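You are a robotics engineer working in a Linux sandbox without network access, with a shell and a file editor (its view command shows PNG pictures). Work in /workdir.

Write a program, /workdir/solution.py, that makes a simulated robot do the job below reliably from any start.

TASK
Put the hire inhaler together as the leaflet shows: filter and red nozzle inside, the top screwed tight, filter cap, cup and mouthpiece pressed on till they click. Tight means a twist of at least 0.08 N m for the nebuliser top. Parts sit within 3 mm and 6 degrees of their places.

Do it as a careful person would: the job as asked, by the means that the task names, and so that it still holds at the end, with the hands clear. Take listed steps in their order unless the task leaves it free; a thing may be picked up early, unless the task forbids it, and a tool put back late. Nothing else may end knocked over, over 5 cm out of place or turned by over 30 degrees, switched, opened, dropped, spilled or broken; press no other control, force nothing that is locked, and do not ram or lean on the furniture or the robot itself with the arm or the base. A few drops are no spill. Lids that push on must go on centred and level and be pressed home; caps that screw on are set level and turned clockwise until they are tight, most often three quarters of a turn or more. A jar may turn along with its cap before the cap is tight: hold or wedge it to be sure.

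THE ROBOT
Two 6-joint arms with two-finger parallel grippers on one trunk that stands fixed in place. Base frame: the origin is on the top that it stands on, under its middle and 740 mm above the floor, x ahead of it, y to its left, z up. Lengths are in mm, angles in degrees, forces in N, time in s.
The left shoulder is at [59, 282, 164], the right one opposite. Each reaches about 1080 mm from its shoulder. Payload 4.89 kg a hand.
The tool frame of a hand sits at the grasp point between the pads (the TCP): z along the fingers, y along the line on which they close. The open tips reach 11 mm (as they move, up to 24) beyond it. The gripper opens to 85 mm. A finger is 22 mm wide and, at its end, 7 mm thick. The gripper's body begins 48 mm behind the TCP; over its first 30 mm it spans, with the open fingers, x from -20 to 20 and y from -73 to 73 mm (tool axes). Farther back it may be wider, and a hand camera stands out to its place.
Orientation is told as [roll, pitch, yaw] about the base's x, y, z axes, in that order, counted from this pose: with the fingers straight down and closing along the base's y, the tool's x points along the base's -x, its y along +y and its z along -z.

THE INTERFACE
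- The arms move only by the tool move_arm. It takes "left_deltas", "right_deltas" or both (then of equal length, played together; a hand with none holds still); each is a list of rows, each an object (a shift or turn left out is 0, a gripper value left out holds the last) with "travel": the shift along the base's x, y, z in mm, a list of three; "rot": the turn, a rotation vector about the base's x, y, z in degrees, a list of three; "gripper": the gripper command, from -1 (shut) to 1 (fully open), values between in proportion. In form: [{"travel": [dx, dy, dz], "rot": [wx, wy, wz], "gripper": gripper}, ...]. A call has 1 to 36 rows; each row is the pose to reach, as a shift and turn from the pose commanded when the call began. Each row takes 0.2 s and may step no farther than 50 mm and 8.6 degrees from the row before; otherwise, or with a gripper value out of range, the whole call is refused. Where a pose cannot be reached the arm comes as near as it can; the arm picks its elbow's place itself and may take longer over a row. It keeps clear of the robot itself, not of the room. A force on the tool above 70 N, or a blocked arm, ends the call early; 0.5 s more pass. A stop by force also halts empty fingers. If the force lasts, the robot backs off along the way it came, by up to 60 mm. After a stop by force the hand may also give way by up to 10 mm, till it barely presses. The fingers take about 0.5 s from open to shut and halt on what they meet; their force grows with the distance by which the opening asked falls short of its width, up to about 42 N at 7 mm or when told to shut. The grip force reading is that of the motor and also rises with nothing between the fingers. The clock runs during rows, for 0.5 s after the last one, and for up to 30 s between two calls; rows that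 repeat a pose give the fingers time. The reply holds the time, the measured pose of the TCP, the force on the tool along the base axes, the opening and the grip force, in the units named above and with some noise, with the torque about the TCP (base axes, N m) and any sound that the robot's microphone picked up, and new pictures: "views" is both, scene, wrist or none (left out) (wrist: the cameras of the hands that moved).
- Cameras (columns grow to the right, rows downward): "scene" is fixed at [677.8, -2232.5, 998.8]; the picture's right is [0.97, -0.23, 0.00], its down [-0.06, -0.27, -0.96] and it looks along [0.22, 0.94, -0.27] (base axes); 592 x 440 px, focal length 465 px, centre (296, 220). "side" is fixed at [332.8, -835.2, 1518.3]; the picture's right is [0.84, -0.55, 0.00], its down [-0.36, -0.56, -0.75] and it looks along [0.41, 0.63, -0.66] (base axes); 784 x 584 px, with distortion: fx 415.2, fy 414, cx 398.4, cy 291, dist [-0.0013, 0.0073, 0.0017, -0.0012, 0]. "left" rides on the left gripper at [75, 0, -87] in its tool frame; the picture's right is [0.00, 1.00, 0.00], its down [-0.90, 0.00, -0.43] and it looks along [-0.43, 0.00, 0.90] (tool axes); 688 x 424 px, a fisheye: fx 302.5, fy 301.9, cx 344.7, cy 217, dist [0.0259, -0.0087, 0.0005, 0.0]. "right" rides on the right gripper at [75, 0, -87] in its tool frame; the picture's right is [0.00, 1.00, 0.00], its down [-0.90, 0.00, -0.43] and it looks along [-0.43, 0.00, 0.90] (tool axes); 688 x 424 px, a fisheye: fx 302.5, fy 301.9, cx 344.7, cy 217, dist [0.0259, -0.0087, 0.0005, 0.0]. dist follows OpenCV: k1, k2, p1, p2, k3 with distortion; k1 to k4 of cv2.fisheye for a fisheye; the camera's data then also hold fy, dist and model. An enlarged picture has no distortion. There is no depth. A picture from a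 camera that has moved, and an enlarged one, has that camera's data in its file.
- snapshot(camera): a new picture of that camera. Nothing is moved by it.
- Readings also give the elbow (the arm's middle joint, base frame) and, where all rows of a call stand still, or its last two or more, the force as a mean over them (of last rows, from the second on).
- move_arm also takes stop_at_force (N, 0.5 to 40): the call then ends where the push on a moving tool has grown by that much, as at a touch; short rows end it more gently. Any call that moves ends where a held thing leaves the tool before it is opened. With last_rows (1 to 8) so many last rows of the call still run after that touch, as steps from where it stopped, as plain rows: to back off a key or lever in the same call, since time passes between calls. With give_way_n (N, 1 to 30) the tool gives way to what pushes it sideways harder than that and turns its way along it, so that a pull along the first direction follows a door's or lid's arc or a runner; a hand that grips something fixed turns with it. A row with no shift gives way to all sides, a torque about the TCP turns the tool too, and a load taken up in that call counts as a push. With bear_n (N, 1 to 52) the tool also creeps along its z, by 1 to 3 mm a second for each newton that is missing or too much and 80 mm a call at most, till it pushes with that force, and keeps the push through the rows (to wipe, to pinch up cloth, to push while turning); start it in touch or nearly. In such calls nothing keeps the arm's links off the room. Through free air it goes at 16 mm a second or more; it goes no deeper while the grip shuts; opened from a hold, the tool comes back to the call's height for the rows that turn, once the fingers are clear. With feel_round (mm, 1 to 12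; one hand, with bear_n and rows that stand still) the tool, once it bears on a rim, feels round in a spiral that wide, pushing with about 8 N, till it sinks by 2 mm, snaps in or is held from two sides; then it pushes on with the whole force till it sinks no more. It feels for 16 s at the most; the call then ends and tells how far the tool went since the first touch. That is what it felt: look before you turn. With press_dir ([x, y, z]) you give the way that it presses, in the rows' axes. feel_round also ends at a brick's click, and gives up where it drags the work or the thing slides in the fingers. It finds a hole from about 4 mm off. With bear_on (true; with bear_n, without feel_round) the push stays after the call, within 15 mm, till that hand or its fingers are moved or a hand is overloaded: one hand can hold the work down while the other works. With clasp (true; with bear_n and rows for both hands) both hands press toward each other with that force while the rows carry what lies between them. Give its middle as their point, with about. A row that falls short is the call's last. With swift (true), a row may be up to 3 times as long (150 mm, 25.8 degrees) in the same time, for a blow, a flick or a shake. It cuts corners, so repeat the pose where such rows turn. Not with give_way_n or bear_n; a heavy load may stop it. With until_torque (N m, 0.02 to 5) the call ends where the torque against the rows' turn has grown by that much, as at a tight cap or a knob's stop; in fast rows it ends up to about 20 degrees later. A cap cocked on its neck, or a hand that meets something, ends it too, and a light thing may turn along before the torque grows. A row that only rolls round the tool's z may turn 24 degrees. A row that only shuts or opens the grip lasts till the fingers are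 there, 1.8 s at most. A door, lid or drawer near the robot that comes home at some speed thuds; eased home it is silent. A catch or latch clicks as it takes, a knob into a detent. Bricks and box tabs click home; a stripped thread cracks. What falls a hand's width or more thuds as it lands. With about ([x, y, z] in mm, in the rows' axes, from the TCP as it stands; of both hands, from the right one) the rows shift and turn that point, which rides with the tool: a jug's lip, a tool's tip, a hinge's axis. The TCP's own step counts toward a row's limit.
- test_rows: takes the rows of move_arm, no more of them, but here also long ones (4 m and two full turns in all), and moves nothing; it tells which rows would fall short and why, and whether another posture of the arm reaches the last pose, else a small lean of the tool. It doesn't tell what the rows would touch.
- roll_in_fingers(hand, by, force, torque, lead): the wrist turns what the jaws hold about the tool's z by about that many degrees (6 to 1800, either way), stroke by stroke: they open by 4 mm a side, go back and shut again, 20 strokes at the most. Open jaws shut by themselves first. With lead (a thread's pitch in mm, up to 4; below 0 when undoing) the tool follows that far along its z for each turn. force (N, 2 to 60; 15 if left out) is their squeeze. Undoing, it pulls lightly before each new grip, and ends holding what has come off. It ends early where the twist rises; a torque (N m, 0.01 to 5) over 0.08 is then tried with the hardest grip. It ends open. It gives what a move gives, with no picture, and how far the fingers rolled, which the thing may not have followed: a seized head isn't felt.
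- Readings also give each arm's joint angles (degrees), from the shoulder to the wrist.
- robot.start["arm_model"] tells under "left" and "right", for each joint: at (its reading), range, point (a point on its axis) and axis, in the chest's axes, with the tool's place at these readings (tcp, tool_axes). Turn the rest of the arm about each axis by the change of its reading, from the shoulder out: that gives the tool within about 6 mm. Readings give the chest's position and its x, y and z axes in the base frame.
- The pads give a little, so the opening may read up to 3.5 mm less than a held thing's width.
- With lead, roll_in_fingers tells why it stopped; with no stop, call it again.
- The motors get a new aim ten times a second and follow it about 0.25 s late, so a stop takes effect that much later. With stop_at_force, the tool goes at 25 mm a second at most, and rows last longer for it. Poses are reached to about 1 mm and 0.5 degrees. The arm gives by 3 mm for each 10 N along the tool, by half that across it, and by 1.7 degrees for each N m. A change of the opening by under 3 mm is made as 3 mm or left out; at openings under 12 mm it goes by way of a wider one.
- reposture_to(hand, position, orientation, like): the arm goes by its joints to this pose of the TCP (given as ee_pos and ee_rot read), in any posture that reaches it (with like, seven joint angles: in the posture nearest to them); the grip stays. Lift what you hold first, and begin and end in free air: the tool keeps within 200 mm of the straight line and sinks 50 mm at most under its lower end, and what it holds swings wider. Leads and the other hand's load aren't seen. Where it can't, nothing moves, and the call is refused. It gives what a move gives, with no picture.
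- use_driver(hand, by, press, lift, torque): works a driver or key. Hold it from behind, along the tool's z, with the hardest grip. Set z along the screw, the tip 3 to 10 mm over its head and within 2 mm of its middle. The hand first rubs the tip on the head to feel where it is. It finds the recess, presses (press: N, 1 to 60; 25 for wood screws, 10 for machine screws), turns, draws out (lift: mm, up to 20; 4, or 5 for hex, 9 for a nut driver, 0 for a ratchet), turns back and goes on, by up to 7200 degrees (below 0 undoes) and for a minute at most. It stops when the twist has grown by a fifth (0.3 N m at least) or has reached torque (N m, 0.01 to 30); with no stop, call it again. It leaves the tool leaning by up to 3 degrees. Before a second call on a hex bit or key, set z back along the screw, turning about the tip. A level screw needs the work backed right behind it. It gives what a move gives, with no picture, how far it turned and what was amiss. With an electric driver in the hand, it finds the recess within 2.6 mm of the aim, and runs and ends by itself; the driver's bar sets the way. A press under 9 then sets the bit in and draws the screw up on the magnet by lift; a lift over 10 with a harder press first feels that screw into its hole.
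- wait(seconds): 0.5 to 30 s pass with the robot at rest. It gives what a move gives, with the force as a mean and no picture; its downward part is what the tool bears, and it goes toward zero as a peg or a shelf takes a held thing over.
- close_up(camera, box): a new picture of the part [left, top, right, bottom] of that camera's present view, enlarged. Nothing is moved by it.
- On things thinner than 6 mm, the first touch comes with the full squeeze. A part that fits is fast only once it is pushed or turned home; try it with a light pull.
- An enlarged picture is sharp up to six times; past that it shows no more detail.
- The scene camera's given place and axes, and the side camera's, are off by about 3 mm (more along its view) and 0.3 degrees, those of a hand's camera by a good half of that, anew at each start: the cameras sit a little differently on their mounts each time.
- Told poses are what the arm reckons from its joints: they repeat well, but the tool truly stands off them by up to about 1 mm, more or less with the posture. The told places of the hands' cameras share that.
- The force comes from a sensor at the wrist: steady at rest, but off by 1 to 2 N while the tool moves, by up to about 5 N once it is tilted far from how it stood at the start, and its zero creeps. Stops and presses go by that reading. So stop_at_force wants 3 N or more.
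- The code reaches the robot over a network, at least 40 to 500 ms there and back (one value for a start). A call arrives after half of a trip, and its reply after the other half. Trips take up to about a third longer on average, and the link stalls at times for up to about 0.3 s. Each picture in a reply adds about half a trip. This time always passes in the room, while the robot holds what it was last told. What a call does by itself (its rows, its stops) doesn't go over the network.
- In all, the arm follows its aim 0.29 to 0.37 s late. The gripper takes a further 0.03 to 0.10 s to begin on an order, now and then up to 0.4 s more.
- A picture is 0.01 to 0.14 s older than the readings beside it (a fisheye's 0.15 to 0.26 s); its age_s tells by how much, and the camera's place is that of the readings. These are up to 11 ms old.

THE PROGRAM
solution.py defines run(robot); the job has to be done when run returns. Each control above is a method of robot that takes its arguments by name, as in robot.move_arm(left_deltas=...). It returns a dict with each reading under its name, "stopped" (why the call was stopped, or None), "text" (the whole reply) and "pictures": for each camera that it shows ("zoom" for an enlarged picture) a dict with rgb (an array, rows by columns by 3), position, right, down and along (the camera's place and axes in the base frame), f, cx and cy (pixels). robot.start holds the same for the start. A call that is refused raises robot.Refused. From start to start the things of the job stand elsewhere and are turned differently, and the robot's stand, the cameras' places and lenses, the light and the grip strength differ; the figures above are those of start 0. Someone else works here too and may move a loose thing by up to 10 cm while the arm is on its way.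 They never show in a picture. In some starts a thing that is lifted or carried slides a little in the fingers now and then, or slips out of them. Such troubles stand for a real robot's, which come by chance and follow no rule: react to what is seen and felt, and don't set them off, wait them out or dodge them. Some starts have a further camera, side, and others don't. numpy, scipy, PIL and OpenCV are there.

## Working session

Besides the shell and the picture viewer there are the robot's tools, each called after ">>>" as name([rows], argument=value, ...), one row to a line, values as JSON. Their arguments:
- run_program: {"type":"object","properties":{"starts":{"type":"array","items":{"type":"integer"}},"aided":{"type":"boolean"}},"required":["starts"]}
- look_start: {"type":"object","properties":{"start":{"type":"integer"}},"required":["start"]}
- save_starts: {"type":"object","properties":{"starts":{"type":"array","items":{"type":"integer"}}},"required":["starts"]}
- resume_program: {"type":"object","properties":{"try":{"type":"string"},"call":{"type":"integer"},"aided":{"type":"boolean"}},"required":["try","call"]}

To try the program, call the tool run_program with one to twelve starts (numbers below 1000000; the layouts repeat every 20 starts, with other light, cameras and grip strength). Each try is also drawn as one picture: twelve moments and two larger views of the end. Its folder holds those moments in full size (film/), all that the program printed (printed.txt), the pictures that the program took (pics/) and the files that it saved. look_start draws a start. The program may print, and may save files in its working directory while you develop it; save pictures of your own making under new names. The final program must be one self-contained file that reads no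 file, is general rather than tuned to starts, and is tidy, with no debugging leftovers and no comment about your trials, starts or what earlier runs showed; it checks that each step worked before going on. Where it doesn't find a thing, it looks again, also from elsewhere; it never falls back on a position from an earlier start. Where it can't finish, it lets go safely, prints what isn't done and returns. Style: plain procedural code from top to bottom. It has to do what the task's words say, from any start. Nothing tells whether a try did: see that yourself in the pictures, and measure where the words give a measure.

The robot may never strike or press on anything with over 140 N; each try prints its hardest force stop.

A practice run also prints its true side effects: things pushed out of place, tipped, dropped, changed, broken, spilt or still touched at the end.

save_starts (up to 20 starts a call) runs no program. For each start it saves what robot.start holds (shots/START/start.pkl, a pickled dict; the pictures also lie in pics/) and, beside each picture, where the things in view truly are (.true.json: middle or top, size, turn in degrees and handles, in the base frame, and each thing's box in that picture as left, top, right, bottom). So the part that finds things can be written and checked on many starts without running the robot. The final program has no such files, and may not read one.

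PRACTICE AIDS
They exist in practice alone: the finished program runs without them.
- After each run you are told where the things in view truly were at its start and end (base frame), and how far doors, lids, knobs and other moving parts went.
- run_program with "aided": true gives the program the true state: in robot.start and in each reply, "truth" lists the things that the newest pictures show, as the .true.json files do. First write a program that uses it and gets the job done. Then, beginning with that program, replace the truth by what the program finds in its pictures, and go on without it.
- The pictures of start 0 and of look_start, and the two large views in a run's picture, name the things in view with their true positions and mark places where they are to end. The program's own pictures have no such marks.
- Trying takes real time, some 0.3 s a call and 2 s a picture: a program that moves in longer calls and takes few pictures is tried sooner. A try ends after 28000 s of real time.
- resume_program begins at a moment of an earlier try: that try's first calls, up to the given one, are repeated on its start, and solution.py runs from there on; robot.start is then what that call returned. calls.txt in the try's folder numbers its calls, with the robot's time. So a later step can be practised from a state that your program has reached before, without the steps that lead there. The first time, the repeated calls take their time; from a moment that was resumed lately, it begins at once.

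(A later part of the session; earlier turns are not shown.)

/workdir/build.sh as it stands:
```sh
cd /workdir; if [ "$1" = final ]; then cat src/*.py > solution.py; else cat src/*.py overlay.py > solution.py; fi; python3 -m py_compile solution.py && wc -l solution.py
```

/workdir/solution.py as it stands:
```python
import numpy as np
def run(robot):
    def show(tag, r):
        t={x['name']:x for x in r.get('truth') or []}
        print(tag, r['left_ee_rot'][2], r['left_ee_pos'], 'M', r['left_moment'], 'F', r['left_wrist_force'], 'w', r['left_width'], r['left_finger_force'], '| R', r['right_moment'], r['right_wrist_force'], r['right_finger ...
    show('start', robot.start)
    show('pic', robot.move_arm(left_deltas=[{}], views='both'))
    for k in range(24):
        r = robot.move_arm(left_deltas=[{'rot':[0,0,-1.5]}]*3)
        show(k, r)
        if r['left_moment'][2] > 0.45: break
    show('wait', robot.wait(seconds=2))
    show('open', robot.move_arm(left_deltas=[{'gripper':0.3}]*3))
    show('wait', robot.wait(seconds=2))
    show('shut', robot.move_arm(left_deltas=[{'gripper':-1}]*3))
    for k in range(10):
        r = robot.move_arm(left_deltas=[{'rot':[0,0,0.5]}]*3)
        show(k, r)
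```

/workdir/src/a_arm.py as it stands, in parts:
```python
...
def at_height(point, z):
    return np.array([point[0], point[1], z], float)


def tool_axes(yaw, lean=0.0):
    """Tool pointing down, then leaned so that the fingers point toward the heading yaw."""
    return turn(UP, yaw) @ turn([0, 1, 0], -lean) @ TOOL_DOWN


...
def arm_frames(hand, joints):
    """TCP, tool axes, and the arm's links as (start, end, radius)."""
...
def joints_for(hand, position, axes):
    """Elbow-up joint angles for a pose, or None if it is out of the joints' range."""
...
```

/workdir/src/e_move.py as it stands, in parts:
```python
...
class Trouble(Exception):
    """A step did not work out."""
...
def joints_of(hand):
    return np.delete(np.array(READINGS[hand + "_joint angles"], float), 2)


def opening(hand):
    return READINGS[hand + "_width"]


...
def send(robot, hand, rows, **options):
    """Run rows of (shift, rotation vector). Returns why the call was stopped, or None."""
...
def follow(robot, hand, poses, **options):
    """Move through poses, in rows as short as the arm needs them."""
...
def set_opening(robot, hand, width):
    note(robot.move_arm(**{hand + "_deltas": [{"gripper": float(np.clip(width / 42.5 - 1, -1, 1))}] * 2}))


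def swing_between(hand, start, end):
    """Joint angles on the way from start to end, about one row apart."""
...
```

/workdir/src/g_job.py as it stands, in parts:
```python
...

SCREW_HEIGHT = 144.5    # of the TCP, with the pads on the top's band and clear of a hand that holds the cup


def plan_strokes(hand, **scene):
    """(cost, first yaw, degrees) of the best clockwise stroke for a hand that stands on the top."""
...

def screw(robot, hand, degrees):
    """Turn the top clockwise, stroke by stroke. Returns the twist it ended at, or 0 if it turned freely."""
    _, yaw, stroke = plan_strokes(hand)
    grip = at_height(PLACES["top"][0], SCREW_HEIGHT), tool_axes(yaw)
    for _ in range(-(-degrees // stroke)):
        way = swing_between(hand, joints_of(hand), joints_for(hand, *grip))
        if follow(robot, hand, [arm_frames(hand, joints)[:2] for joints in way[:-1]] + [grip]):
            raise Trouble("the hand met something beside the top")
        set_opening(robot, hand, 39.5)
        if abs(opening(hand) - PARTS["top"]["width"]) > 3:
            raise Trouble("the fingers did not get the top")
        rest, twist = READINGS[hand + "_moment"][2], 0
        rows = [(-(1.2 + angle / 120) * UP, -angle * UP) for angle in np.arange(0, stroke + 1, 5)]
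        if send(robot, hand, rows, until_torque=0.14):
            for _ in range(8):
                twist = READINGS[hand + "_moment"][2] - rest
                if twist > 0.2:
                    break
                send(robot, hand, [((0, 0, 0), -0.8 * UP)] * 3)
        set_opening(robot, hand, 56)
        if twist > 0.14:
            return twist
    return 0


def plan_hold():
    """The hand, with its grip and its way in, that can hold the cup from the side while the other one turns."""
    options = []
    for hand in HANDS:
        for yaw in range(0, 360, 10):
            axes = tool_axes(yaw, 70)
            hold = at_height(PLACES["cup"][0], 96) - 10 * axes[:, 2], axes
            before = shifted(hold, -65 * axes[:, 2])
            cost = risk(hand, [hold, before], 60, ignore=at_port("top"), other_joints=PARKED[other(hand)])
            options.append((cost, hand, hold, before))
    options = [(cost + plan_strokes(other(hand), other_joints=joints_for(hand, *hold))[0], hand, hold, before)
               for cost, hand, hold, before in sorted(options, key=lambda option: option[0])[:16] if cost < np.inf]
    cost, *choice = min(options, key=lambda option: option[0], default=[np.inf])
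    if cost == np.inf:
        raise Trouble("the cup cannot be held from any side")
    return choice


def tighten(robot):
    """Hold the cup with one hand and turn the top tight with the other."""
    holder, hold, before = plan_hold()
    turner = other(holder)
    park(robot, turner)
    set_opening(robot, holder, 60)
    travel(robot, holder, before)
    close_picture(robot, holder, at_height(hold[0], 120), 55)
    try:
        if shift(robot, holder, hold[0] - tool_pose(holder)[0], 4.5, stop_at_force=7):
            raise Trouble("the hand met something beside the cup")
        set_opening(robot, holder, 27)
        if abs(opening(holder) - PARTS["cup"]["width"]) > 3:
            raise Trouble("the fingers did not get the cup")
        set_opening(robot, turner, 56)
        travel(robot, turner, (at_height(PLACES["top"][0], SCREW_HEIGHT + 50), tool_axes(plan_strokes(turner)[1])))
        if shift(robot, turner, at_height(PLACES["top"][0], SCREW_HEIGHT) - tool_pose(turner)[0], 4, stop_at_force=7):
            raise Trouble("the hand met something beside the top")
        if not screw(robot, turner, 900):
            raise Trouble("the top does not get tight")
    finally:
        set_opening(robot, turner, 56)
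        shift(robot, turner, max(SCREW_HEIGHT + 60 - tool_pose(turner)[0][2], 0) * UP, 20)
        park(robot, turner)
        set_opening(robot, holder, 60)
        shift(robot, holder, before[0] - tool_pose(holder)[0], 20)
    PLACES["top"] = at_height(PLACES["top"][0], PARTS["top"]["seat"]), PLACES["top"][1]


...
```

View /tmp/m.png

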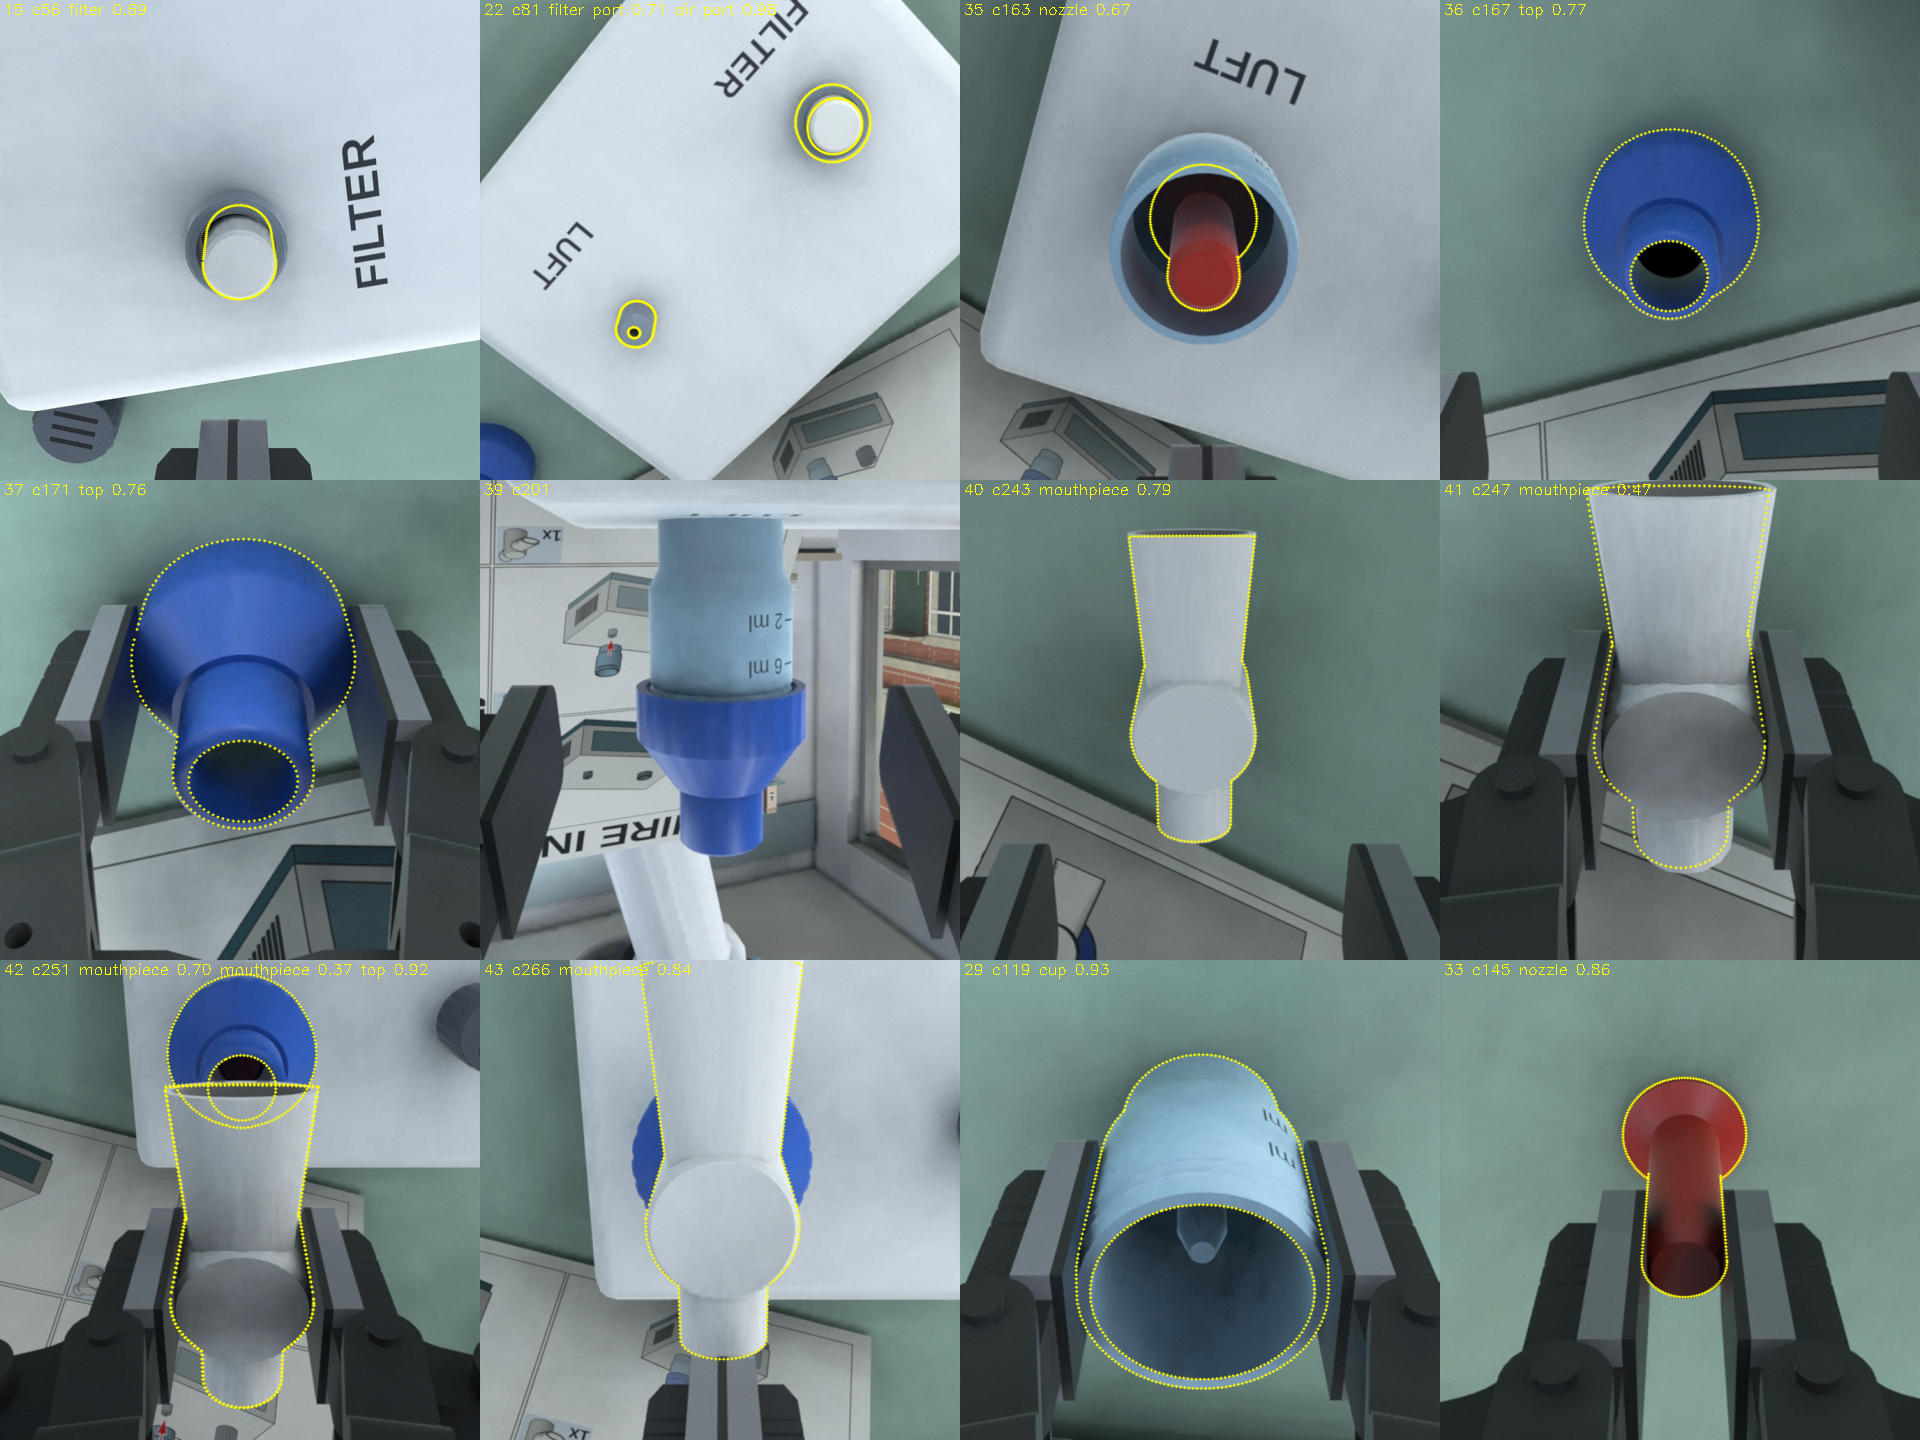

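```bash
cd /workdir && python3 - <<'EOF'
s=open('src/g_job.py').read()
a=s.index('def screw('); b=s.index('def plan_hold')
s=s[:a]+'''def screw(robot, hand, degrees):
    """Turn the top clockwise, stroke by stroke, until it stands fast. Returns the twist that it ended at."""
    _, yaw, stroke = plan_strokes(hand)
    grip = at_height(PLACES["top"][0], SCREW_HEIGHT), tool_axes(yaw)
    for _ in range(-(-degrees // stroke)):
        way = swing_between(hand, joints_of(hand), joints_for(hand, *grip))
        if follow(robot, hand, [arm_frames(hand, joints)[:2] for joints in way[:-1]] + [grip]):
            raise Trouble("the hand met something beside the top")
        rest = READINGS[hand + "_moment"][2]
        set_opening(robot, hand, 39)
        if abs(opening(hand) - PARTS["top"]["width"]) > 3:
            raise Trouble("the fingers did not get the top")
        rows = [(-(1.2 + angle / 120) * UP, -angle * UP) for angle in np.linspace(0, stroke, 36)[::1 + (stroke < 90)]]
        stopped = send(robot, hand, rows, until_torque=0.2)
        for _ in range(8 if stopped else 0):
            if READINGS[hand + "_moment"][2] - rest > FAST:
                break
            send(robot, hand, [((0, 0, 0), -1.5 * UP)] * 2)
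        twist = READINGS[hand + "_moment"][2] - rest
        set_opening(robot, hand, 56)
        if twist > FAST:
            break
    return twist


'''+s[b:]
s=s.replace('''that holds the cup
''','''that holds the cup
TIGHT, FAST = 0.08, 0.23    # N m: the twist that is asked for, and one that only the thread's end resists
''')
s=s.replace("if not screw(robot, turner, 900):","if screw(robot, turner, 720) < TIGHT + 0.04:")
open('src/g_job.py','w').write(s)
EOF
sh build.sh
```

```text
1247 solution.py
```

>>> run_program(starts=[1,2,3,4,5,6,7,8,9,10,11,12], aided=true)

```text
start 1: the program ran to its end; ended at 383 s after 224 calls; force stops 0; side effects: none; picture: runs/017_start1/film.png
truly, at the start (base frame, mm): inhaler compressor middle [336.0, 68.0, 43.0], turned 52.0 degrees; air filter middle [272.0, -85.0, 10.0], turned 30.0 degrees; nozzle insert middle [208.0, -82.0, 23.0], turned 30.0 degrees; filter cap middle [247.0, -35.0, 12.0], turned 47.0 degrees; medicine cup middle [564.0, 90.0, 25.0], turned 54.0 degrees; nebuliser top middle [483.0, 169.0, 21.0], turned 27.0 degrees; mouthpiece middle [517.0, 266.0, 19.0], turned 91.0 degrees; leaflet middle [169.0, 243.0, 133.0], turned 52.0 degrees
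truly, at the end (base frame, mm): inhaler compressor middle [337.0, 68.0, 43.0], turned 51.0 degrees; air filter middle [307.0, 31.0, 84.0], turned 40.0 degrees; nozzle insert middle [362.0, 99.0, 115.0], turned 31.0 degrees; filter cap middle [306.0, 30.0, 86.0], turned 51.0 degrees; medicine cup middle [362.0, 98.0, 99.0], turned 65.0 degrees; nebuliser top middle [362.0, 98.0, 137.0], turned -152.0 degrees; mouthpiece middle [369.0, 93.0, 161.0], turned 52.0 degrees
1.0, 0)
[170   272s]       TRUE cup (362.0, 98.0, 99.0, 65.0, 0)
[170   272s]       TRUE top (362.0, 98.0, 138.0, -95.0, 0)
[171   280s]       TRUE top (362.0, 98.0, 138.0, -96.0, 0)
[171   281s]    screw right (-192.0, 50, 160) 0.03 0N/0.02 4N/0.02 0N/0.02 1N/0.02 1N/0.01 -0N/0.00 0N/-0.01 3N/0.02
[172   283s]    hold right 150 233
[185   312s]       TRUE nozzle (362.0, 99.0, 115.0, 31.0, 0)
[186   314s]       TRUE top (362.0, 98.0, 137.0, -124.0, 0)
[189   321s]       TRUE top (362.0, 99.0, 137.0, -124.0, 0)
[190   322s]       TRUE nozzle (362.0, 99.0, 115.0, 30.0, 0)
[190   322s]       TRUE top (362.0, 98.0, 137.0, -153.0, 0)
[190   322s]    ** move_arm [] stopped in row 18 (left hand): the torque grew by the amount asked; the commanded pose is now the measured one
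[191   328s]       TRUE cup (362.0, 98.0, 99.0, 64.0, 0)
[192   330s]       TRUE nozzle (362.0, 99.0, 115.0, 31.0, 0)
[192   330s]       TRUE cup (362.0, 98.0, 99.0, 65.0, 0)
[192   330s]       TRUE top (362.0, 98.0, 137.0, -152.0, 0)
[192   331s]    screw left (np.float64(419.22194193620373), 350, 40) 0.31 0N/-0.01 2N/0.02 -0N/0.00 -0N/0.06! -0N/0.31
[205   354s]    pic 33 held mouthpiece  [-0.1  0.6  0.3 -0.   0.3 -0.2] at [508.3 265.3  -0.3] tilt 0.3 sup 0.77
[206   354s]       TRUE mouthpiece (517.0, 266.0, 43.0, 91.0, 0)
[206   356s] picked mouthpiece right yaw 181 w 27.9
[207   356s]       TRUE mouthpiece (344.0, 113.0, 187.0, 52.0, 0)
[209   360s]    pic 34 held mouthpiece  [-0.2 -0.   1.   0.  -0.   0. ] at [336.9 118.4 166.9] tilt 0.1 sup 0.72
[209   360s]    pic 34 held mouthpiece loose [-1.1 -0.   1.8  0.1 -0.1  0. ] at [336.2 118.9 166.2] tilt 0.1 sup 0.80
[209   360s]    pic 34 top [362.   98.2 116. ] d [ 1.5 -1.3  0. ] yaw 1.8 tilt 0.0 sup 0.85
[210   360s]       TRUE mouthpiece (370.0, 93.0, 185.0, 52.0, 0)
[211   361s]       TRUE mouthpiece (370.0, 92.0, 182.0, 52.0, 0)
[212   362s]       TRUE mouthpiece (370.0, 92.0, 175.0, 52.0, 2)
[213   364s]       TRUE mouthpiece (369.0, 93.0, 164.0, 52.0, 3)
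[213   366s]    bear 18 {} grip 154.9:1(0) 144.1:14(3) 
[218   372s]       TRUE mouthpiece (369.0, 93.0, 164.0, 52.0, 2)
[219   374s]       TRUE compressor (337.0, 68.0, 43.0, 51.0, 0)
[219   374s]       TRUE mouthpiece (369.0, 93.0, 161.0, 52.0, 1)
[219   374s]    ** move_arm ['heard: snap'] None
[219   376s]    bear 25 {} tips 145.5:1(0) 140.9:24(6) 
[223   379s]    pic 35 mouthpiece [362.   98.6 141.7] d [ 0.   0.4 -0.8] yaw 51.7 tilt 0.0 sup 0.83
[224   383s] END cpu 11 real 607

start 2: the program ran to its end; ended at 431 s after 234 calls; force stops 0; side effects: none; picture: runs/017_start2/film.png
truly, at the start (base frame, mm): inhaler compressor middle [312.0, 50.0, 43.0], turned 65.0 degrees; air filter middle [327.0, -158.0, 10.0], turned 55.0 degrees; nozzle insert middle [346.0, -114.0, 23.0], turned 53.0 degrees; filter cap middle [148.0, -47.0, 12.0], turned 32.0 degrees; medicine cup middle [507.0, 20.0, 25.0], turned 43.0 degrees; nebuliser top middle [389.0, 271.0, 21.0], turned 80.0 degrees; mouthpiece middle [474.0, 170.0, 19.0], turned 101.0 degrees; leaflet middle [157.0, 247.0, 133.0], turned 50.0 degrees
truly, at the end (base frame, mm): inhaler compressor middle [308.0, 121.0, 43.0], turned 59.0 degrees; filter cap middle [283.0, 80.0, 86.0], turned 59.0 degrees; medicine cup middle [328.0, 156.0, 99.0], turned 62.0 degrees; nebuliser top middle [328.0, 156.0, 137.0], turned -101.0 degrees; mouthpiece middle [336.0, 151.0, 161.0], turned 59.0 degrees
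.0, 156.0, 142.0, 79.0, 0)
[165   265s]    bear 6 {} grip 120.5:1(0) 120.4:5(1) 
[169   273s]       TRUE top (328.0, 156.0, 140.0, -81.0, 0)
[173   290s]       TRUE nozzle (328.0, 156.0, 115.0, 82.0, 0)
[174   291s]       TRUE top (328.0, 156.0, 139.0, 119.0, 0)
[179   309s]       TRUE compressor (308.0, 122.0, 43.0, 59.0, 0)
[179   309s]       TRUE top (328.0, 156.0, 138.0, -42.0, 0)
[180   319s]    screw right (-192.0, 60, 160) 0.02 -0N/0.00 4N/0.03 -0N/0.00 -0N/-0.02 2N/0.01 -1N/0.00 -0N/-0.01 3N/0.01
[181   321s]    hold right 150 233
[189   340s]       TRUE compressor (308.0, 121.0, 43.0, 59.0, 0)
[195   353s]       TRUE top (328.0, 156.0, 137.0, -81.0, 0)
[196   358s]       TRUE top (328.0, 156.0, 137.0, -80.0, 0)
[199   363s]       TRUE top (328.0, 156.0, 137.0, -101.0, 0)
[199   363s]    ** move_arm [] stopped in row 12 (left hand): the torque grew by the amount asked; the commanded pose is now the measured one
[201   370s]    screw left (np.float64(2268.5874943489503), 350, 40) 0.25 -0N/0.01 6N/0.07 -0N/0.01 0N/-0.13! 0N/0.26
[214   396s]    pic 38 held mouthpiece  [ 0.1 -0.4  0.2  0.   0.3  0.5] at [465.  169.5  -0.2] tilt 0.3 sup 0.81
[215   396s]       TRUE mouthpiece (473.0, 170.0, 43.0, 101.0, 0)
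[215   398s] picked mouthpiece right yaw 191 w 28.0
[216   398s]       TRUE mouthpiece (309.0, 167.0, 186.0, 59.0, 1)
[218   402s]    pic 39 held mouthpiece  [ 0.2  0.2 -0.2  0.  -1.1  0.2] at [301.8 172.1 167.9] tilt 1.4 sup 0.84
[218   402s]    pic 39 top [327.8 156.9 116. ] d [-0.1  0.7  0. ] yaw -0.7 tilt 0.0 sup 0.91
[219   402s]       TRUE mouthpiece (336.0, 151.0, 184.0, 59.0, 1)
[220   404s]       TRUE mouthpiece (335.0, 152.0, 179.0, 59.0, 1)
[221   405s]       TRUE mouthpiece (335.0, 152.0, 175.0, 59.0, 0)
[222   407s]       TRUE mouthpiece (335.0, 152.0, 165.0, 59.0, 0)
[222   409s]    bear 18 {} grip 156.6:1(1) 146.3:15(4) 
[223   409s]       TRUE mouthpiece (335.0, 151.0, 165.0, 59.0, 0)
[227   416s]       TRUE mouthpiece (336.0, 151.0, 165.0, 59.0, 0)
[228   418s]       TRUE nozzle (329.0, 156.0, 115.0, 82.0, 0)
[228   418s]       TRUE mouthpiece (336.0, 152.0, 161.0, 59.0, 0)
[228   418s]    ** move_arm ['heard: snap'] None
[228   420s]    bear 25 {} tips 145.1:0(1) 141.1:26(3) 
[229   420s]       TRUE nozzle (328.0, 156.0, 115.0, 82.0, 0)
[229   420s]       TRUE mouthpiece (336.0, 151.0, 161.0, 59.0, 0)
[232   424s]    pic 40 mouthpiece [327.7 157.  141.8] d [-0.1  0.1 -0.7] yaw 59.0 tilt 0.0 sup 0.80
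[234   431s] END cpu 12 real 659

start 3: the program ran to its end; ended at 170 s after 124 calls; force stops 0; side effects: ih filter cap is still touched; picture: runs/017_start3/film.png
truly, at the start (base frame, mm): inhaler compressor middle [357.0, 76.0, 43.0], turned 59.0 degrees; air filter middle [378.0, -55.0, 10.0], turned 41.0 degrees; nozzle insert middle [235.0, -169.0, 23.0], turned 84.0 degrees; filter cap middle [209.0, 3.0, 12.0], turned 56.0 degrees; medicine cup middle [513.0, 48.0, 25.0], turned 59.0 degrees; nebuliser top middle [441.0, 208.0, 21.0], turned 35.0 degrees; mouthpiece middle [584.0, 245.0, 19.0], turned 103.0 degrees; leaflet middle [170.0, 252.0, 133.0], turned 57.0 degrees
truly, at the end (base frame, mm): inhaler compressor middle [357.0, 76.0, 43.0], turned 59.0 degrees; air filter middle [332.0, 36.0, 84.0], turned 60.0 degrees; nozzle insert middle [235.0, -169.0, 23.0], turned 84.0 degrees; filter cap middle [197.0, -234.0, 596.0], turned 64.0 degrees; medicine cup middle [513.0, 48.0, 25.0], turned 59.0 degrees; nebuliser top middle [441.0, 208.0, 21.0], turned 35.0 degrees; mouthpiece middle [584.0, 245.0, 19.0], turned 103.0 degrees
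0.2 sup 0.18
[ 99   134s]    pic 36 air port [404.4 105.1  74. ] d [  0.6 -13.8   0. ] yaw -28.7 tilt 0.2 sup 0.25
[101   135s]    pic 37 filter port [278.   37.3  74. ] d [ 12.9 -14.5   0. ] yaw 21.7 tilt 0.5 sup 0.26
[101   135s]    pic 37 air port [346.9  84.3  74. ] d [0. 0. 0.] yaw 21.7 tilt 0.5 sup 0.00
[101   135s]    pic 37 filter port [354.3  87.2  74. ] d [0. 0. 0.] yaw -158.3 tilt 0.7 sup 0.00
[101   135s]    pic 37 air port [275.6  40.1  74. ] d [  3.1 -14.6   0. ] yaw -158.3 tilt 0.7 sup 0.36
[103   137s]    pic 38 filter port [275.8  43.8  74. ] d [10.7 -8.   0. ] yaw 21.7 tilt 1.5 sup 0.15
[103   137s]    pic 38 air port [359.3  70.1  74. ] d [ 12.4 -14.2   0. ] yaw 21.7 tilt 1.5 sup 0.09
[103   137s]    pic 38 filter port [364.7  67.7  74. ] d [ 10.4 -19.5   0. ] yaw -158.3 tilt 2.1 sup 0.15
[103   137s]    pic 38 air port [263.3  62.1  74. ] d [-9.2  7.4  0. ] yaw -158.3 tilt 2.1 sup 0.35
[103   137s] found  MISSING compressor
[104   137s]       TRUE cap (197.0, -234.0, 592.0, 64.0, 5)
[108   143s] found compressor [359.0, 77.0] 59/6 
[109   143s]       TRUE cap (341.0, 65.0, 123.0, 62.0, 0)
[111   149s]    pic 42 held cap  None at [341.6  65.1 104.6] tilt 0.2 sup 0.35
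[111   149s]    pic 42 held cap loose None at [341.6  65.1 104.6] tilt 0.2 sup 0.53
Trying again: the cap could not be made out in the fingers.
[112   149s]       TRUE cap (341.0, 65.0, 173.0, 62.0, 0)
[113   152s]       TRUE cap (340.0, 65.0, 124.0, 61.0, 1)
[115   154s]    pic 43 held cap  None at [340.7  64.9 105.5] tilt 0.2 sup 0.37
[115   154s]    pic 43 held cap loose None at [340.7  64.9 105.5] tilt 0.2 sup 0.53
Trying again: the cap could not be made out in the fingers.
[116   154s]       TRUE cap (340.0, 65.0, 173.0, 61.0, 1)
[117   157s]       TRUE cap (341.0, 65.0, 123.0, 61.0, 1)
[119   160s]    pic 44 held cap  None at [341.1  65.3 104.4] tilt 0.3 sup 0.34
[119   160s]    pic 44 held cap loose None at [341.1  65.3 104.4] tilt 0.3 sup 0.55
Trying again: the cap could not be made out in the fingers.
[120   160s]       TRUE cap (340.0, 65.0, 173.0, 61.0, 1)
[121   162s]       TRUE cap (340.0, 65.0, 123.0, 62.0, 1)
[123   165s]    pic 45 held cap  None at [340.9  64.8 104.6] tilt 0.2 sup 0.36
[123   165s]    pic 45 held cap loose None at [340.9  64.8 104.6] tilt 0.2 sup 0.52
Stopping: the cap could not be made out in the fingers. Not done: cap, cup, nozzle, top, mouthpiece.
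[124   165s]       TRUE cap (197.0, -234.0, 596.0, 64.0, 5)
[124   170s] END cpu 10 real 274

start 4: the program ran to its end; ended at 398 s after 224 calls; force stops 0; side effects: none; picture: runs/017_start4/film.png
truly, at the start (base frame, mm): inhaler compressor middle [299.0, 73.0, 43.0], turned 33.0 degrees; air filter middle [356.0, -94.0, 10.0], turned 50.0 degrees; nozzle insert middle [158.0, -43.0, 23.0], turned 28.0 degrees; filter cap middle [209.0, -83.0, 12.0], turned 62.0 degrees; medicine cup middle [525.0, 39.0, 25.0], turned 39.0 degrees; nebuliser top middle [421.0, 237.0, 21.0], turned 81.0 degrees; mouthpiece middle [544.0, 131.0, 19.0], turned 63.0 degrees; leaflet middle [248.0, 324.0, 133.0], turned 54.0 degrees
truly, at the end (base frame, mm): inhaler compressor middle [277.0, 14.0, 43.0], turned 33.0 degrees; air filter middle [237.0, -11.0, 84.0], turned 73.0 degrees; nozzle insert middle [311.0, 37.0, 115.0], turned 20.0 degrees; filter cap middle [237.0, -12.0, 86.0], turned 33.0 degrees; medicine cup middle [311.0, 36.0, 99.0], turned 56.0 degrees; nebuliser top middle [311.0, 36.0, 137.0], turned -107.0 degrees; mouthpiece middle [316.0, 29.0, 161.0], turned 33.0 degrees
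   272s]       TRUE top (311.0, 36.0, 139.0, 114.0, 0)
[168   280s]       TRUE compressor (277.0, 14.0, 43.0, 33.0, 0)
[169   281s]       TRUE nozzle (311.0, 36.0, 115.0, 20.0, 0)
[169   281s]       TRUE cap (237.0, -12.0, 86.0, 33.0, 0)
[169   281s]       TRUE top (311.0, 36.0, 138.0, -46.0, 0)
[170   291s]    screw right (-192.0, 50, 160) 0.03 0N/0.01 3N/0.05 0N/0.01 0N/0.00 2N/0.02 -1N/0.00 -1N/-0.01 2N/0.02
[171   293s]    hold right 150 233
[185   325s]       TRUE top (311.0, 36.0, 137.0, -85.0, 0)
[188   333s]       TRUE nozzle (311.0, 37.0, 115.0, 20.0, 0)
[189   334s]       TRUE cup (311.0, 36.0, 99.0, 56.0, 0)
[189   334s]       TRUE top (311.0, 36.0, 137.0, -107.0, 0)
[189   334s]    ** move_arm [] stopped in row 13 (left hand): the torque grew by the amount asked; the commanded pose is now the measured one
[190   339s]       TRUE top (311.0, 36.0, 137.0, -108.0, 0)
[191   340s]       TRUE top (311.0, 36.0, 137.0, -107.0, 0)
[191   342s]    screw left (np.float64(422.97382751310954), 340, 30) 0.31 0N/0.00 2N/0.06 -0N/0.00 1N/-0.12! 0N/0.31
[204   366s]    pic 37 held mouthpiece  [ 0.6  0.2 -0.2  0.  -0.4 -0.1] at [536.9 134.9   0.2] tilt 0.4 sup 0.85
[205   366s]       TRUE mouthpiece (544.0, 131.0, 43.0, 63.0, 0)
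[205   368s] picked mouthpiece right yaw 152 w 28.1
[206   368s]       TRUE mouthpiece (299.0, 55.0, 186.0, 33.0, 1)
[208   372s]    pic 38 held mouthpiece  [ 0.1  0.2 -0.6  0.  -0.   0.1] at [294.2  61.6 168.2] tilt 0.2 sup 0.82
[208   372s]    pic 38 top [310.7  36.8 116. ] d [0.4 0.2 0. ] yaw -7.5 tilt 0.0 sup 0.96
[209   372s]       TRUE mouthpiece (315.0, 30.0, 184.0, 33.0, 1)
[210   373s]       TRUE mouthpiece (315.0, 30.0, 179.0, 33.0, 1)
[211   374s]       TRUE mouthpiece (315.0, 30.0, 176.0, 33.0, 1)
[212   376s]       TRUE mouthpiece (315.0, 30.0, 168.0, 33.0, 5)
[212   378s]    bear 18 {} grip 157.7:1(1) 148.8:9(2) 
[213   378s]       TRUE mouthpiece (315.0, 30.0, 168.0, 33.0, 4)
[217   384s]       TRUE mouthpiece (315.0, 30.0, 167.0, 33.0, 3)
[218   386s]       TRUE mouthpiece (316.0, 30.0, 164.0, 33.0, 2)
[218   388s]    bear 25 {} tips 148.8:0(1) 145.3:24(6) 
[219   388s]       TRUE mouthpiece (316.0, 30.0, 161.0, 33.0, 1)
[219   388s]    ** move_arm ['heard: snap'] None
[219   390s]    bear 38 {} tips 145.3:24(6) 141.5:39(12) 
[220   390s]       TRUE mouthpiece (316.0, 29.0, 161.0, 33.0, 1)
[223   394s]    pic 39 mouthpiece [310.6  37.  142.2] d [-0.   0.2 -0.3] yaw 32.8 tilt 0.0 sup 0.80
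[224   398s] END cpu 12 real 624

start 5: the program ran to its end; ended at 483 s after 220 calls; force stops 0; side effects: none; picture: runs/017_start5/film.png
truly, at the start (base frame, mm): inhaler compressor middle [289.0, -9.0, 43.0], turned 146.0 degrees; air filter middle [480.0, -46.0, 10.0], turned 164.0 degrees; nozzle insert middle [396.0, -180.0, 23.0], turned 166.0 degrees; filter cap middle [306.0, -183.0, 12.0], turned 141.0 degrees; medicine cup middle [241.0, 153.0, 25.0], turned 146.0 degrees; nebuliser top middle [125.0, 49.0, 21.0], turned 111.0 degrees; mouthpiece middle [92.0, 205.0, 19.0], turned 147.0 degrees; leaflet middle [163.0, -243.0, 133.0], turned 135.0 degrees
truly, at the end (base frame, mm): inhaler compressor middle [291.0, -7.0, 43.0], turned 147.0 degrees; nozzle insert middle [257.0, 15.0, 115.0], turned 161.0 degrees; filter cap middle [331.0, -33.0, 86.0], turned 146.0 degrees; medicine cup middle [257.0, 15.0, 99.0], turned 123.0 degrees; nebuliser top middle [257.0, 15.0, 137.0], turned -52.0 degrees; mouthpiece middle [262.0, 22.0, 161.0], turned 146.0 degrees
  392s]       TRUE cap (331.0, -34.0, 86.0, 146.0, 0)
[180   394s]       TRUE top (258.0, 15.0, 137.0, -46.0, 0)
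[183   404s]       TRUE compressor (291.0, -7.0, 43.0, 147.0, 0)
[183   404s]       TRUE nozzle (257.0, 15.0, 115.0, 162.0, 0)
[183   404s]       TRUE cap (331.0, -33.0, 86.0, 146.0, 0)
[183   404s]       TRUE cup (257.0, 15.0, 99.0, 123.0, 0)
[183   404s]       TRUE top (257.0, 15.0, 137.0, -46.0, 0)
[184   406s]       TRUE top (257.0, 15.0, 137.0, -52.0, 0)
[184   406s]    ** move_arm [] stopped in row 8 (right hand): the torque grew by the amount asked; the commanded pose is now the measured one
[185   408s]       TRUE nozzle (257.0, 15.0, 115.0, 161.0, 0)
[186   410s]       TRUE cup (257.0, 15.0, 99.0, 122.0, 0)
[186   410s]       TRUE top (257.0, 15.0, 137.0, -53.0, 0)
[187   411s]       TRUE cup (257.0, 15.0, 99.0, 123.0, 0)
[187   411s]       TRUE top (257.0, 15.0, 137.0, -52.0, 0)
[187   413s]    screw right (np.float64(384.7543632253117), 90, 40) 0.34 0N/-0.01 5N/0.00 0N/-0.01 4N/0.12 0N/-0.02 -0N/-0.15! 0N/0.19 -0N/0.32
[198   438s]       TRUE mouthpiece (93.0, 205.0, 19.0, 147.0, 0)
[200   442s]    pic 33 held mouthpiece  [ 0.9  0.5  0.2  0.   0.  -0.5] at [ 88.8 198.4  -0.2] tilt 0.0 sup 0.73
[201   442s]       TRUE mouthpiece (93.0, 205.0, 43.0, 147.0, 0)
[201   444s] picked mouthpiece left yaw 237 w 26.6
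[202   444s]       TRUE mouthpiece (244.0, -6.0, 187.0, 146.0, 0)
[203   448s]       TRUE mouthpiece (244.0, -5.0, 187.0, 146.0, 0)
[204   449s]    pic 34 held mouthpiece  [ 0.2  0.1  0.2 -0.  -0.8  0. ] at [239.6 -12.3 167.9] tilt 0.9 sup 0.84
[204   449s]    pic 34 top [257.4  14.7 116. ] d [1.1 1.5 0. ] yaw 16.6 tilt 0.0 sup 0.92
[205   449s]       TRUE mouthpiece (262.0, 22.0, 184.0, 146.0, 0)
[206   452s]       TRUE mouthpiece (261.0, 21.0, 180.0, 146.0, 0)
[207   453s]       TRUE mouthpiece (261.0, 22.0, 175.0, 146.0, 1)
[208   456s]       TRUE mouthpiece (262.0, 22.0, 166.0, 146.0, 2)
[208   458s]    bear 18 {} grip 155.9:0(0) 147.2:16(4) 
[209   458s]       TRUE mouthpiece (262.0, 22.0, 166.0, 146.0, 1)
[214   468s]       TRUE mouthpiece (262.0, 22.0, 165.0, 146.0, 1)
[214   470s]    bear 25 {} tips 147.1:1(1) 145.6:24(3) 
[215   470s]       TRUE mouthpiece (262.0, 22.0, 161.0, 146.0, 0)
[215   470s]    ** move_arm ['heard: snap'] None
[215   472s]    bear 38 {} tips 145.6:24(3) 141.0:38(7) 
[219   477s]    pic 35 mouthpiece [257.4  14.6 141.2] d [ 0.  -0.2 -1.3] yaw 146.5 tilt 0.0 sup 0.91
[220   482s] END cpu 11 real 771

start 6: the program ran to its end; ended at 432 s after 239 calls; force stops 0; side effects: none; picture: runs/017_start6/film.png
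truly, at the start (base frame, mm): inhaler compressor middle [328.0, 72.0, 43.0], turned 61.0 degrees; air filter middle [217.0, -86.0, 10.0], turned 15.0 degrees; nozzle insert middle [240.0, -43.0, 23.0], turned 21.0 degrees; filter cap middle [162.0, -62.0, 12.0], turned 81.0 degrees; medicine cup middle [504.0, 173.0, 25.0], turned 40.0 degrees; nebuliser top middle [362.0, 246.0, 21.0], turned 54.0 degrees; mouthpiece middle [548.0, 96.0, 19.0], turned 61.0 degrees; leaflet middle [182.0, 257.0, 133.0], turned 52.0 degrees
truly, at the end (base frame, mm): inhaler compressor middle [332.0, 72.0, 43.0], turned 65.0 degrees; nozzle insert middle [348.0, 108.0, 115.0], turned 26.0 degrees; filter cap middle [312.0, 29.0, 86.0], turned 65.0 degrees; medicine cup middle [349.0, 108.0, 99.0], turned 54.0 degrees; nebuliser top middle [349.0, 108.0, 137.0], turned -131.0 degrees; mouthpiece middle [356.0, 104.0, 161.0], turned 60.0 degrees
 341s]       TRUE cup (349.0, 109.0, 99.0, 55.0, 0)
[191   341s]       TRUE top (349.0, 109.0, 138.0, -76.0, 0)
[197   354s]       TRUE top (349.0, 109.0, 137.0, -106.0, 0)
[200   362s]       TRUE compressor (332.0, 72.0, 43.0, 65.0, 0)
[200   362s]       TRUE filter (312.0, 28.0, 84.0, 30.0, 0)
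[200   362s]       TRUE nozzle (348.0, 108.0, 115.0, 26.0, 0)
[200   362s]       TRUE cup (349.0, 108.0, 99.0, 55.0, 0)
[200   362s]       TRUE top (349.0, 108.0, 137.0, -106.0, 0)
[201   363s]       TRUE top (349.0, 108.0, 137.0, -130.0, 0)
[201   363s]    ** move_arm [] stopped in row 18 (left hand): the torque grew by the amount asked; the commanded pose is now the measured one
[202   369s]       TRUE cup (349.0, 108.0, 99.0, 54.0, 0)
[202   369s]       TRUE top (349.0, 108.0, 137.0, -132.0, 0)
[204   371s]       TRUE nozzle (349.0, 108.0, 115.0, 26.0, 0)
[205   372s]       TRUE nozzle (348.0, 108.0, 115.0, 26.0, 0)
[206   373s]       TRUE top (349.0, 108.0, 137.0, -131.0, 0)
[206   374s]    screw left (np.float64(525.8813313280709), 340, 30) 0.3 1N/0.01 5N/0.04 0N/0.00 0N/-0.14! 0N/0.23 0N/0.23 0N/0.19 0N/0.30
[219   400s]    pic 36 held mouthpiece  [ 0.8 -0.3 -0.3  0.  -0.5  0.2] at [541.4 100.    0.3] tilt 0.5 sup 0.74
[220   400s]       TRUE mouthpiece (548.0, 96.0, 43.0, 61.0, 0)
[220   401s] picked mouthpiece right yaw 152 w 28.0
[221   401s]       TRUE mouthpiece (329.0, 117.0, 187.0, 61.0, 1)
[222   405s]       TRUE mouthpiece (329.0, 118.0, 187.0, 61.0, 1)
[223   406s]    pic 37 held mouthpiece  [ 0.2  0.4 -0.2  0.  -0.1  0.2] at [322.9 121.5 168.6] tilt 0.2 sup 0.86
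[223   406s]    pic 37 top [349.2 108.5 116. ] d [0.7 1.  0. ] yaw -8.9 tilt 0.0 sup 0.97
[224   406s]       TRUE mouthpiece (355.0, 105.0, 182.0, 61.0, 1)
[225   407s]       TRUE mouthpiece (355.0, 105.0, 180.0, 61.0, 1)
[226   408s]       TRUE mouthpiece (356.0, 105.0, 175.0, 61.0, 1)
[227   410s]       TRUE mouthpiece (355.0, 105.0, 170.0, 60.0, 6)
[227   412s]    bear 18 {} grip 157.2:0(0) 150.3:15(3) 
[233   421s]       TRUE mouthpiece (356.0, 105.0, 165.0, 60.0, 2)
[233   422s]    bear 25 {} tips 150.5:0(0) 145.7:23(7) 
[234   422s]       TRUE mouthpiece (356.0, 105.0, 161.0, 60.0, 1)
[234   422s]    ** move_arm ['heard: snap'] None
[234   424s]    bear 38 {} tips 145.7:23(7) 141.0:37(8) 
[235   424s]       TRUE mouthpiece (356.0, 104.0, 161.0, 60.0, 1)
[238   428s]    pic 38 mouthpiece [349.4 109.2 142.3] d [ 0.2  0.6 -0.2] yaw 60.5 tilt 0.0 sup 0.86
[239   432s] END cpu 12 real 669

start 7: the program ran to its end; ended at 196 s after 125 calls; force stops 0; side effects: none; picture: runs/017_start7/film.png
truly, at the start (base frame, mm): inhaler compressor middle [316.0, 47.0, 43.0], turned 31.0 degrees; air filter middle [177.0, -73.0, 10.0], turned 73.0 degrees; nozzle insert middle [209.0, -173.0, 23.0], turned 27.0 degrees; filter cap middle [150.0, -29.0, 12.0], turned 16.0 degrees; medicine cup middle [487.0, 41.0, 25.0], turned 33.0 degrees; nebuliser top middle [433.0, 235.0, 21.0], turned 67.0 degrees; mouthpiece middle [522.0, 201.0, 19.0], turned 89.0 degrees; leaflet middle [236.0, 271.0, 133.0], turned 50.0 degrees
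truly, at the end (base frame, mm): inhaler compressor middle [316.0, 47.0, 43.0], turned 31.0 degrees; air filter middle [275.0, 23.0, 84.0], turned 74.0 degrees; nozzle insert middle [209.0, -173.0, 23.0], turned 27.0 degrees; filter cap middle [275.0, 23.0, 86.0], turned 30.0 degrees; medicine cup middle [350.0, 68.0, 99.0], turned 43.0 degrees; nebuliser top middle [433.0, 235.0, 21.0], turned 67.0 degrees; mouthpiece middle [522.0, 201.0, 19.0], turned 89.0 degrees
15 w 27.3
[ 64    95s]       TRUE cap (255.0, 45.0, 117.0, 31.0, 0)
[ 66    98s]    pic 18 held cap  [ 0.   0.2 -0.   0.   0.1  0. ] at [255.7  45.  104.6] tilt 0.4 sup 0.96
[ 66    98s]    pic 18 filter port [275.3  22.6  74. ] d [ 0.2 -0.2  0. ] yaw 30.6 tilt 0.0 sup 0.75
[ 67    98s]       TRUE cap (274.0, 23.0, 114.0, 31.0, 0)
[ 68   100s]       TRUE cap (275.0, 23.0, 110.0, 31.0, 0)
[ 69   101s]       TRUE cap (275.0, 23.0, 87.0, 31.0, 0)
[ 70   105s]       TRUE cap (275.0, 23.0, 86.0, 30.0, 0)
[ 70   105s]    ** move_arm ['heard: snap'] None
[ 70   107s]    bear 18 {} grip 75.1:1(0) 74.0:18(8) 
[ 76   118s]    bear 25 {} tips 74.0:0(0) 73.6:25(7) 
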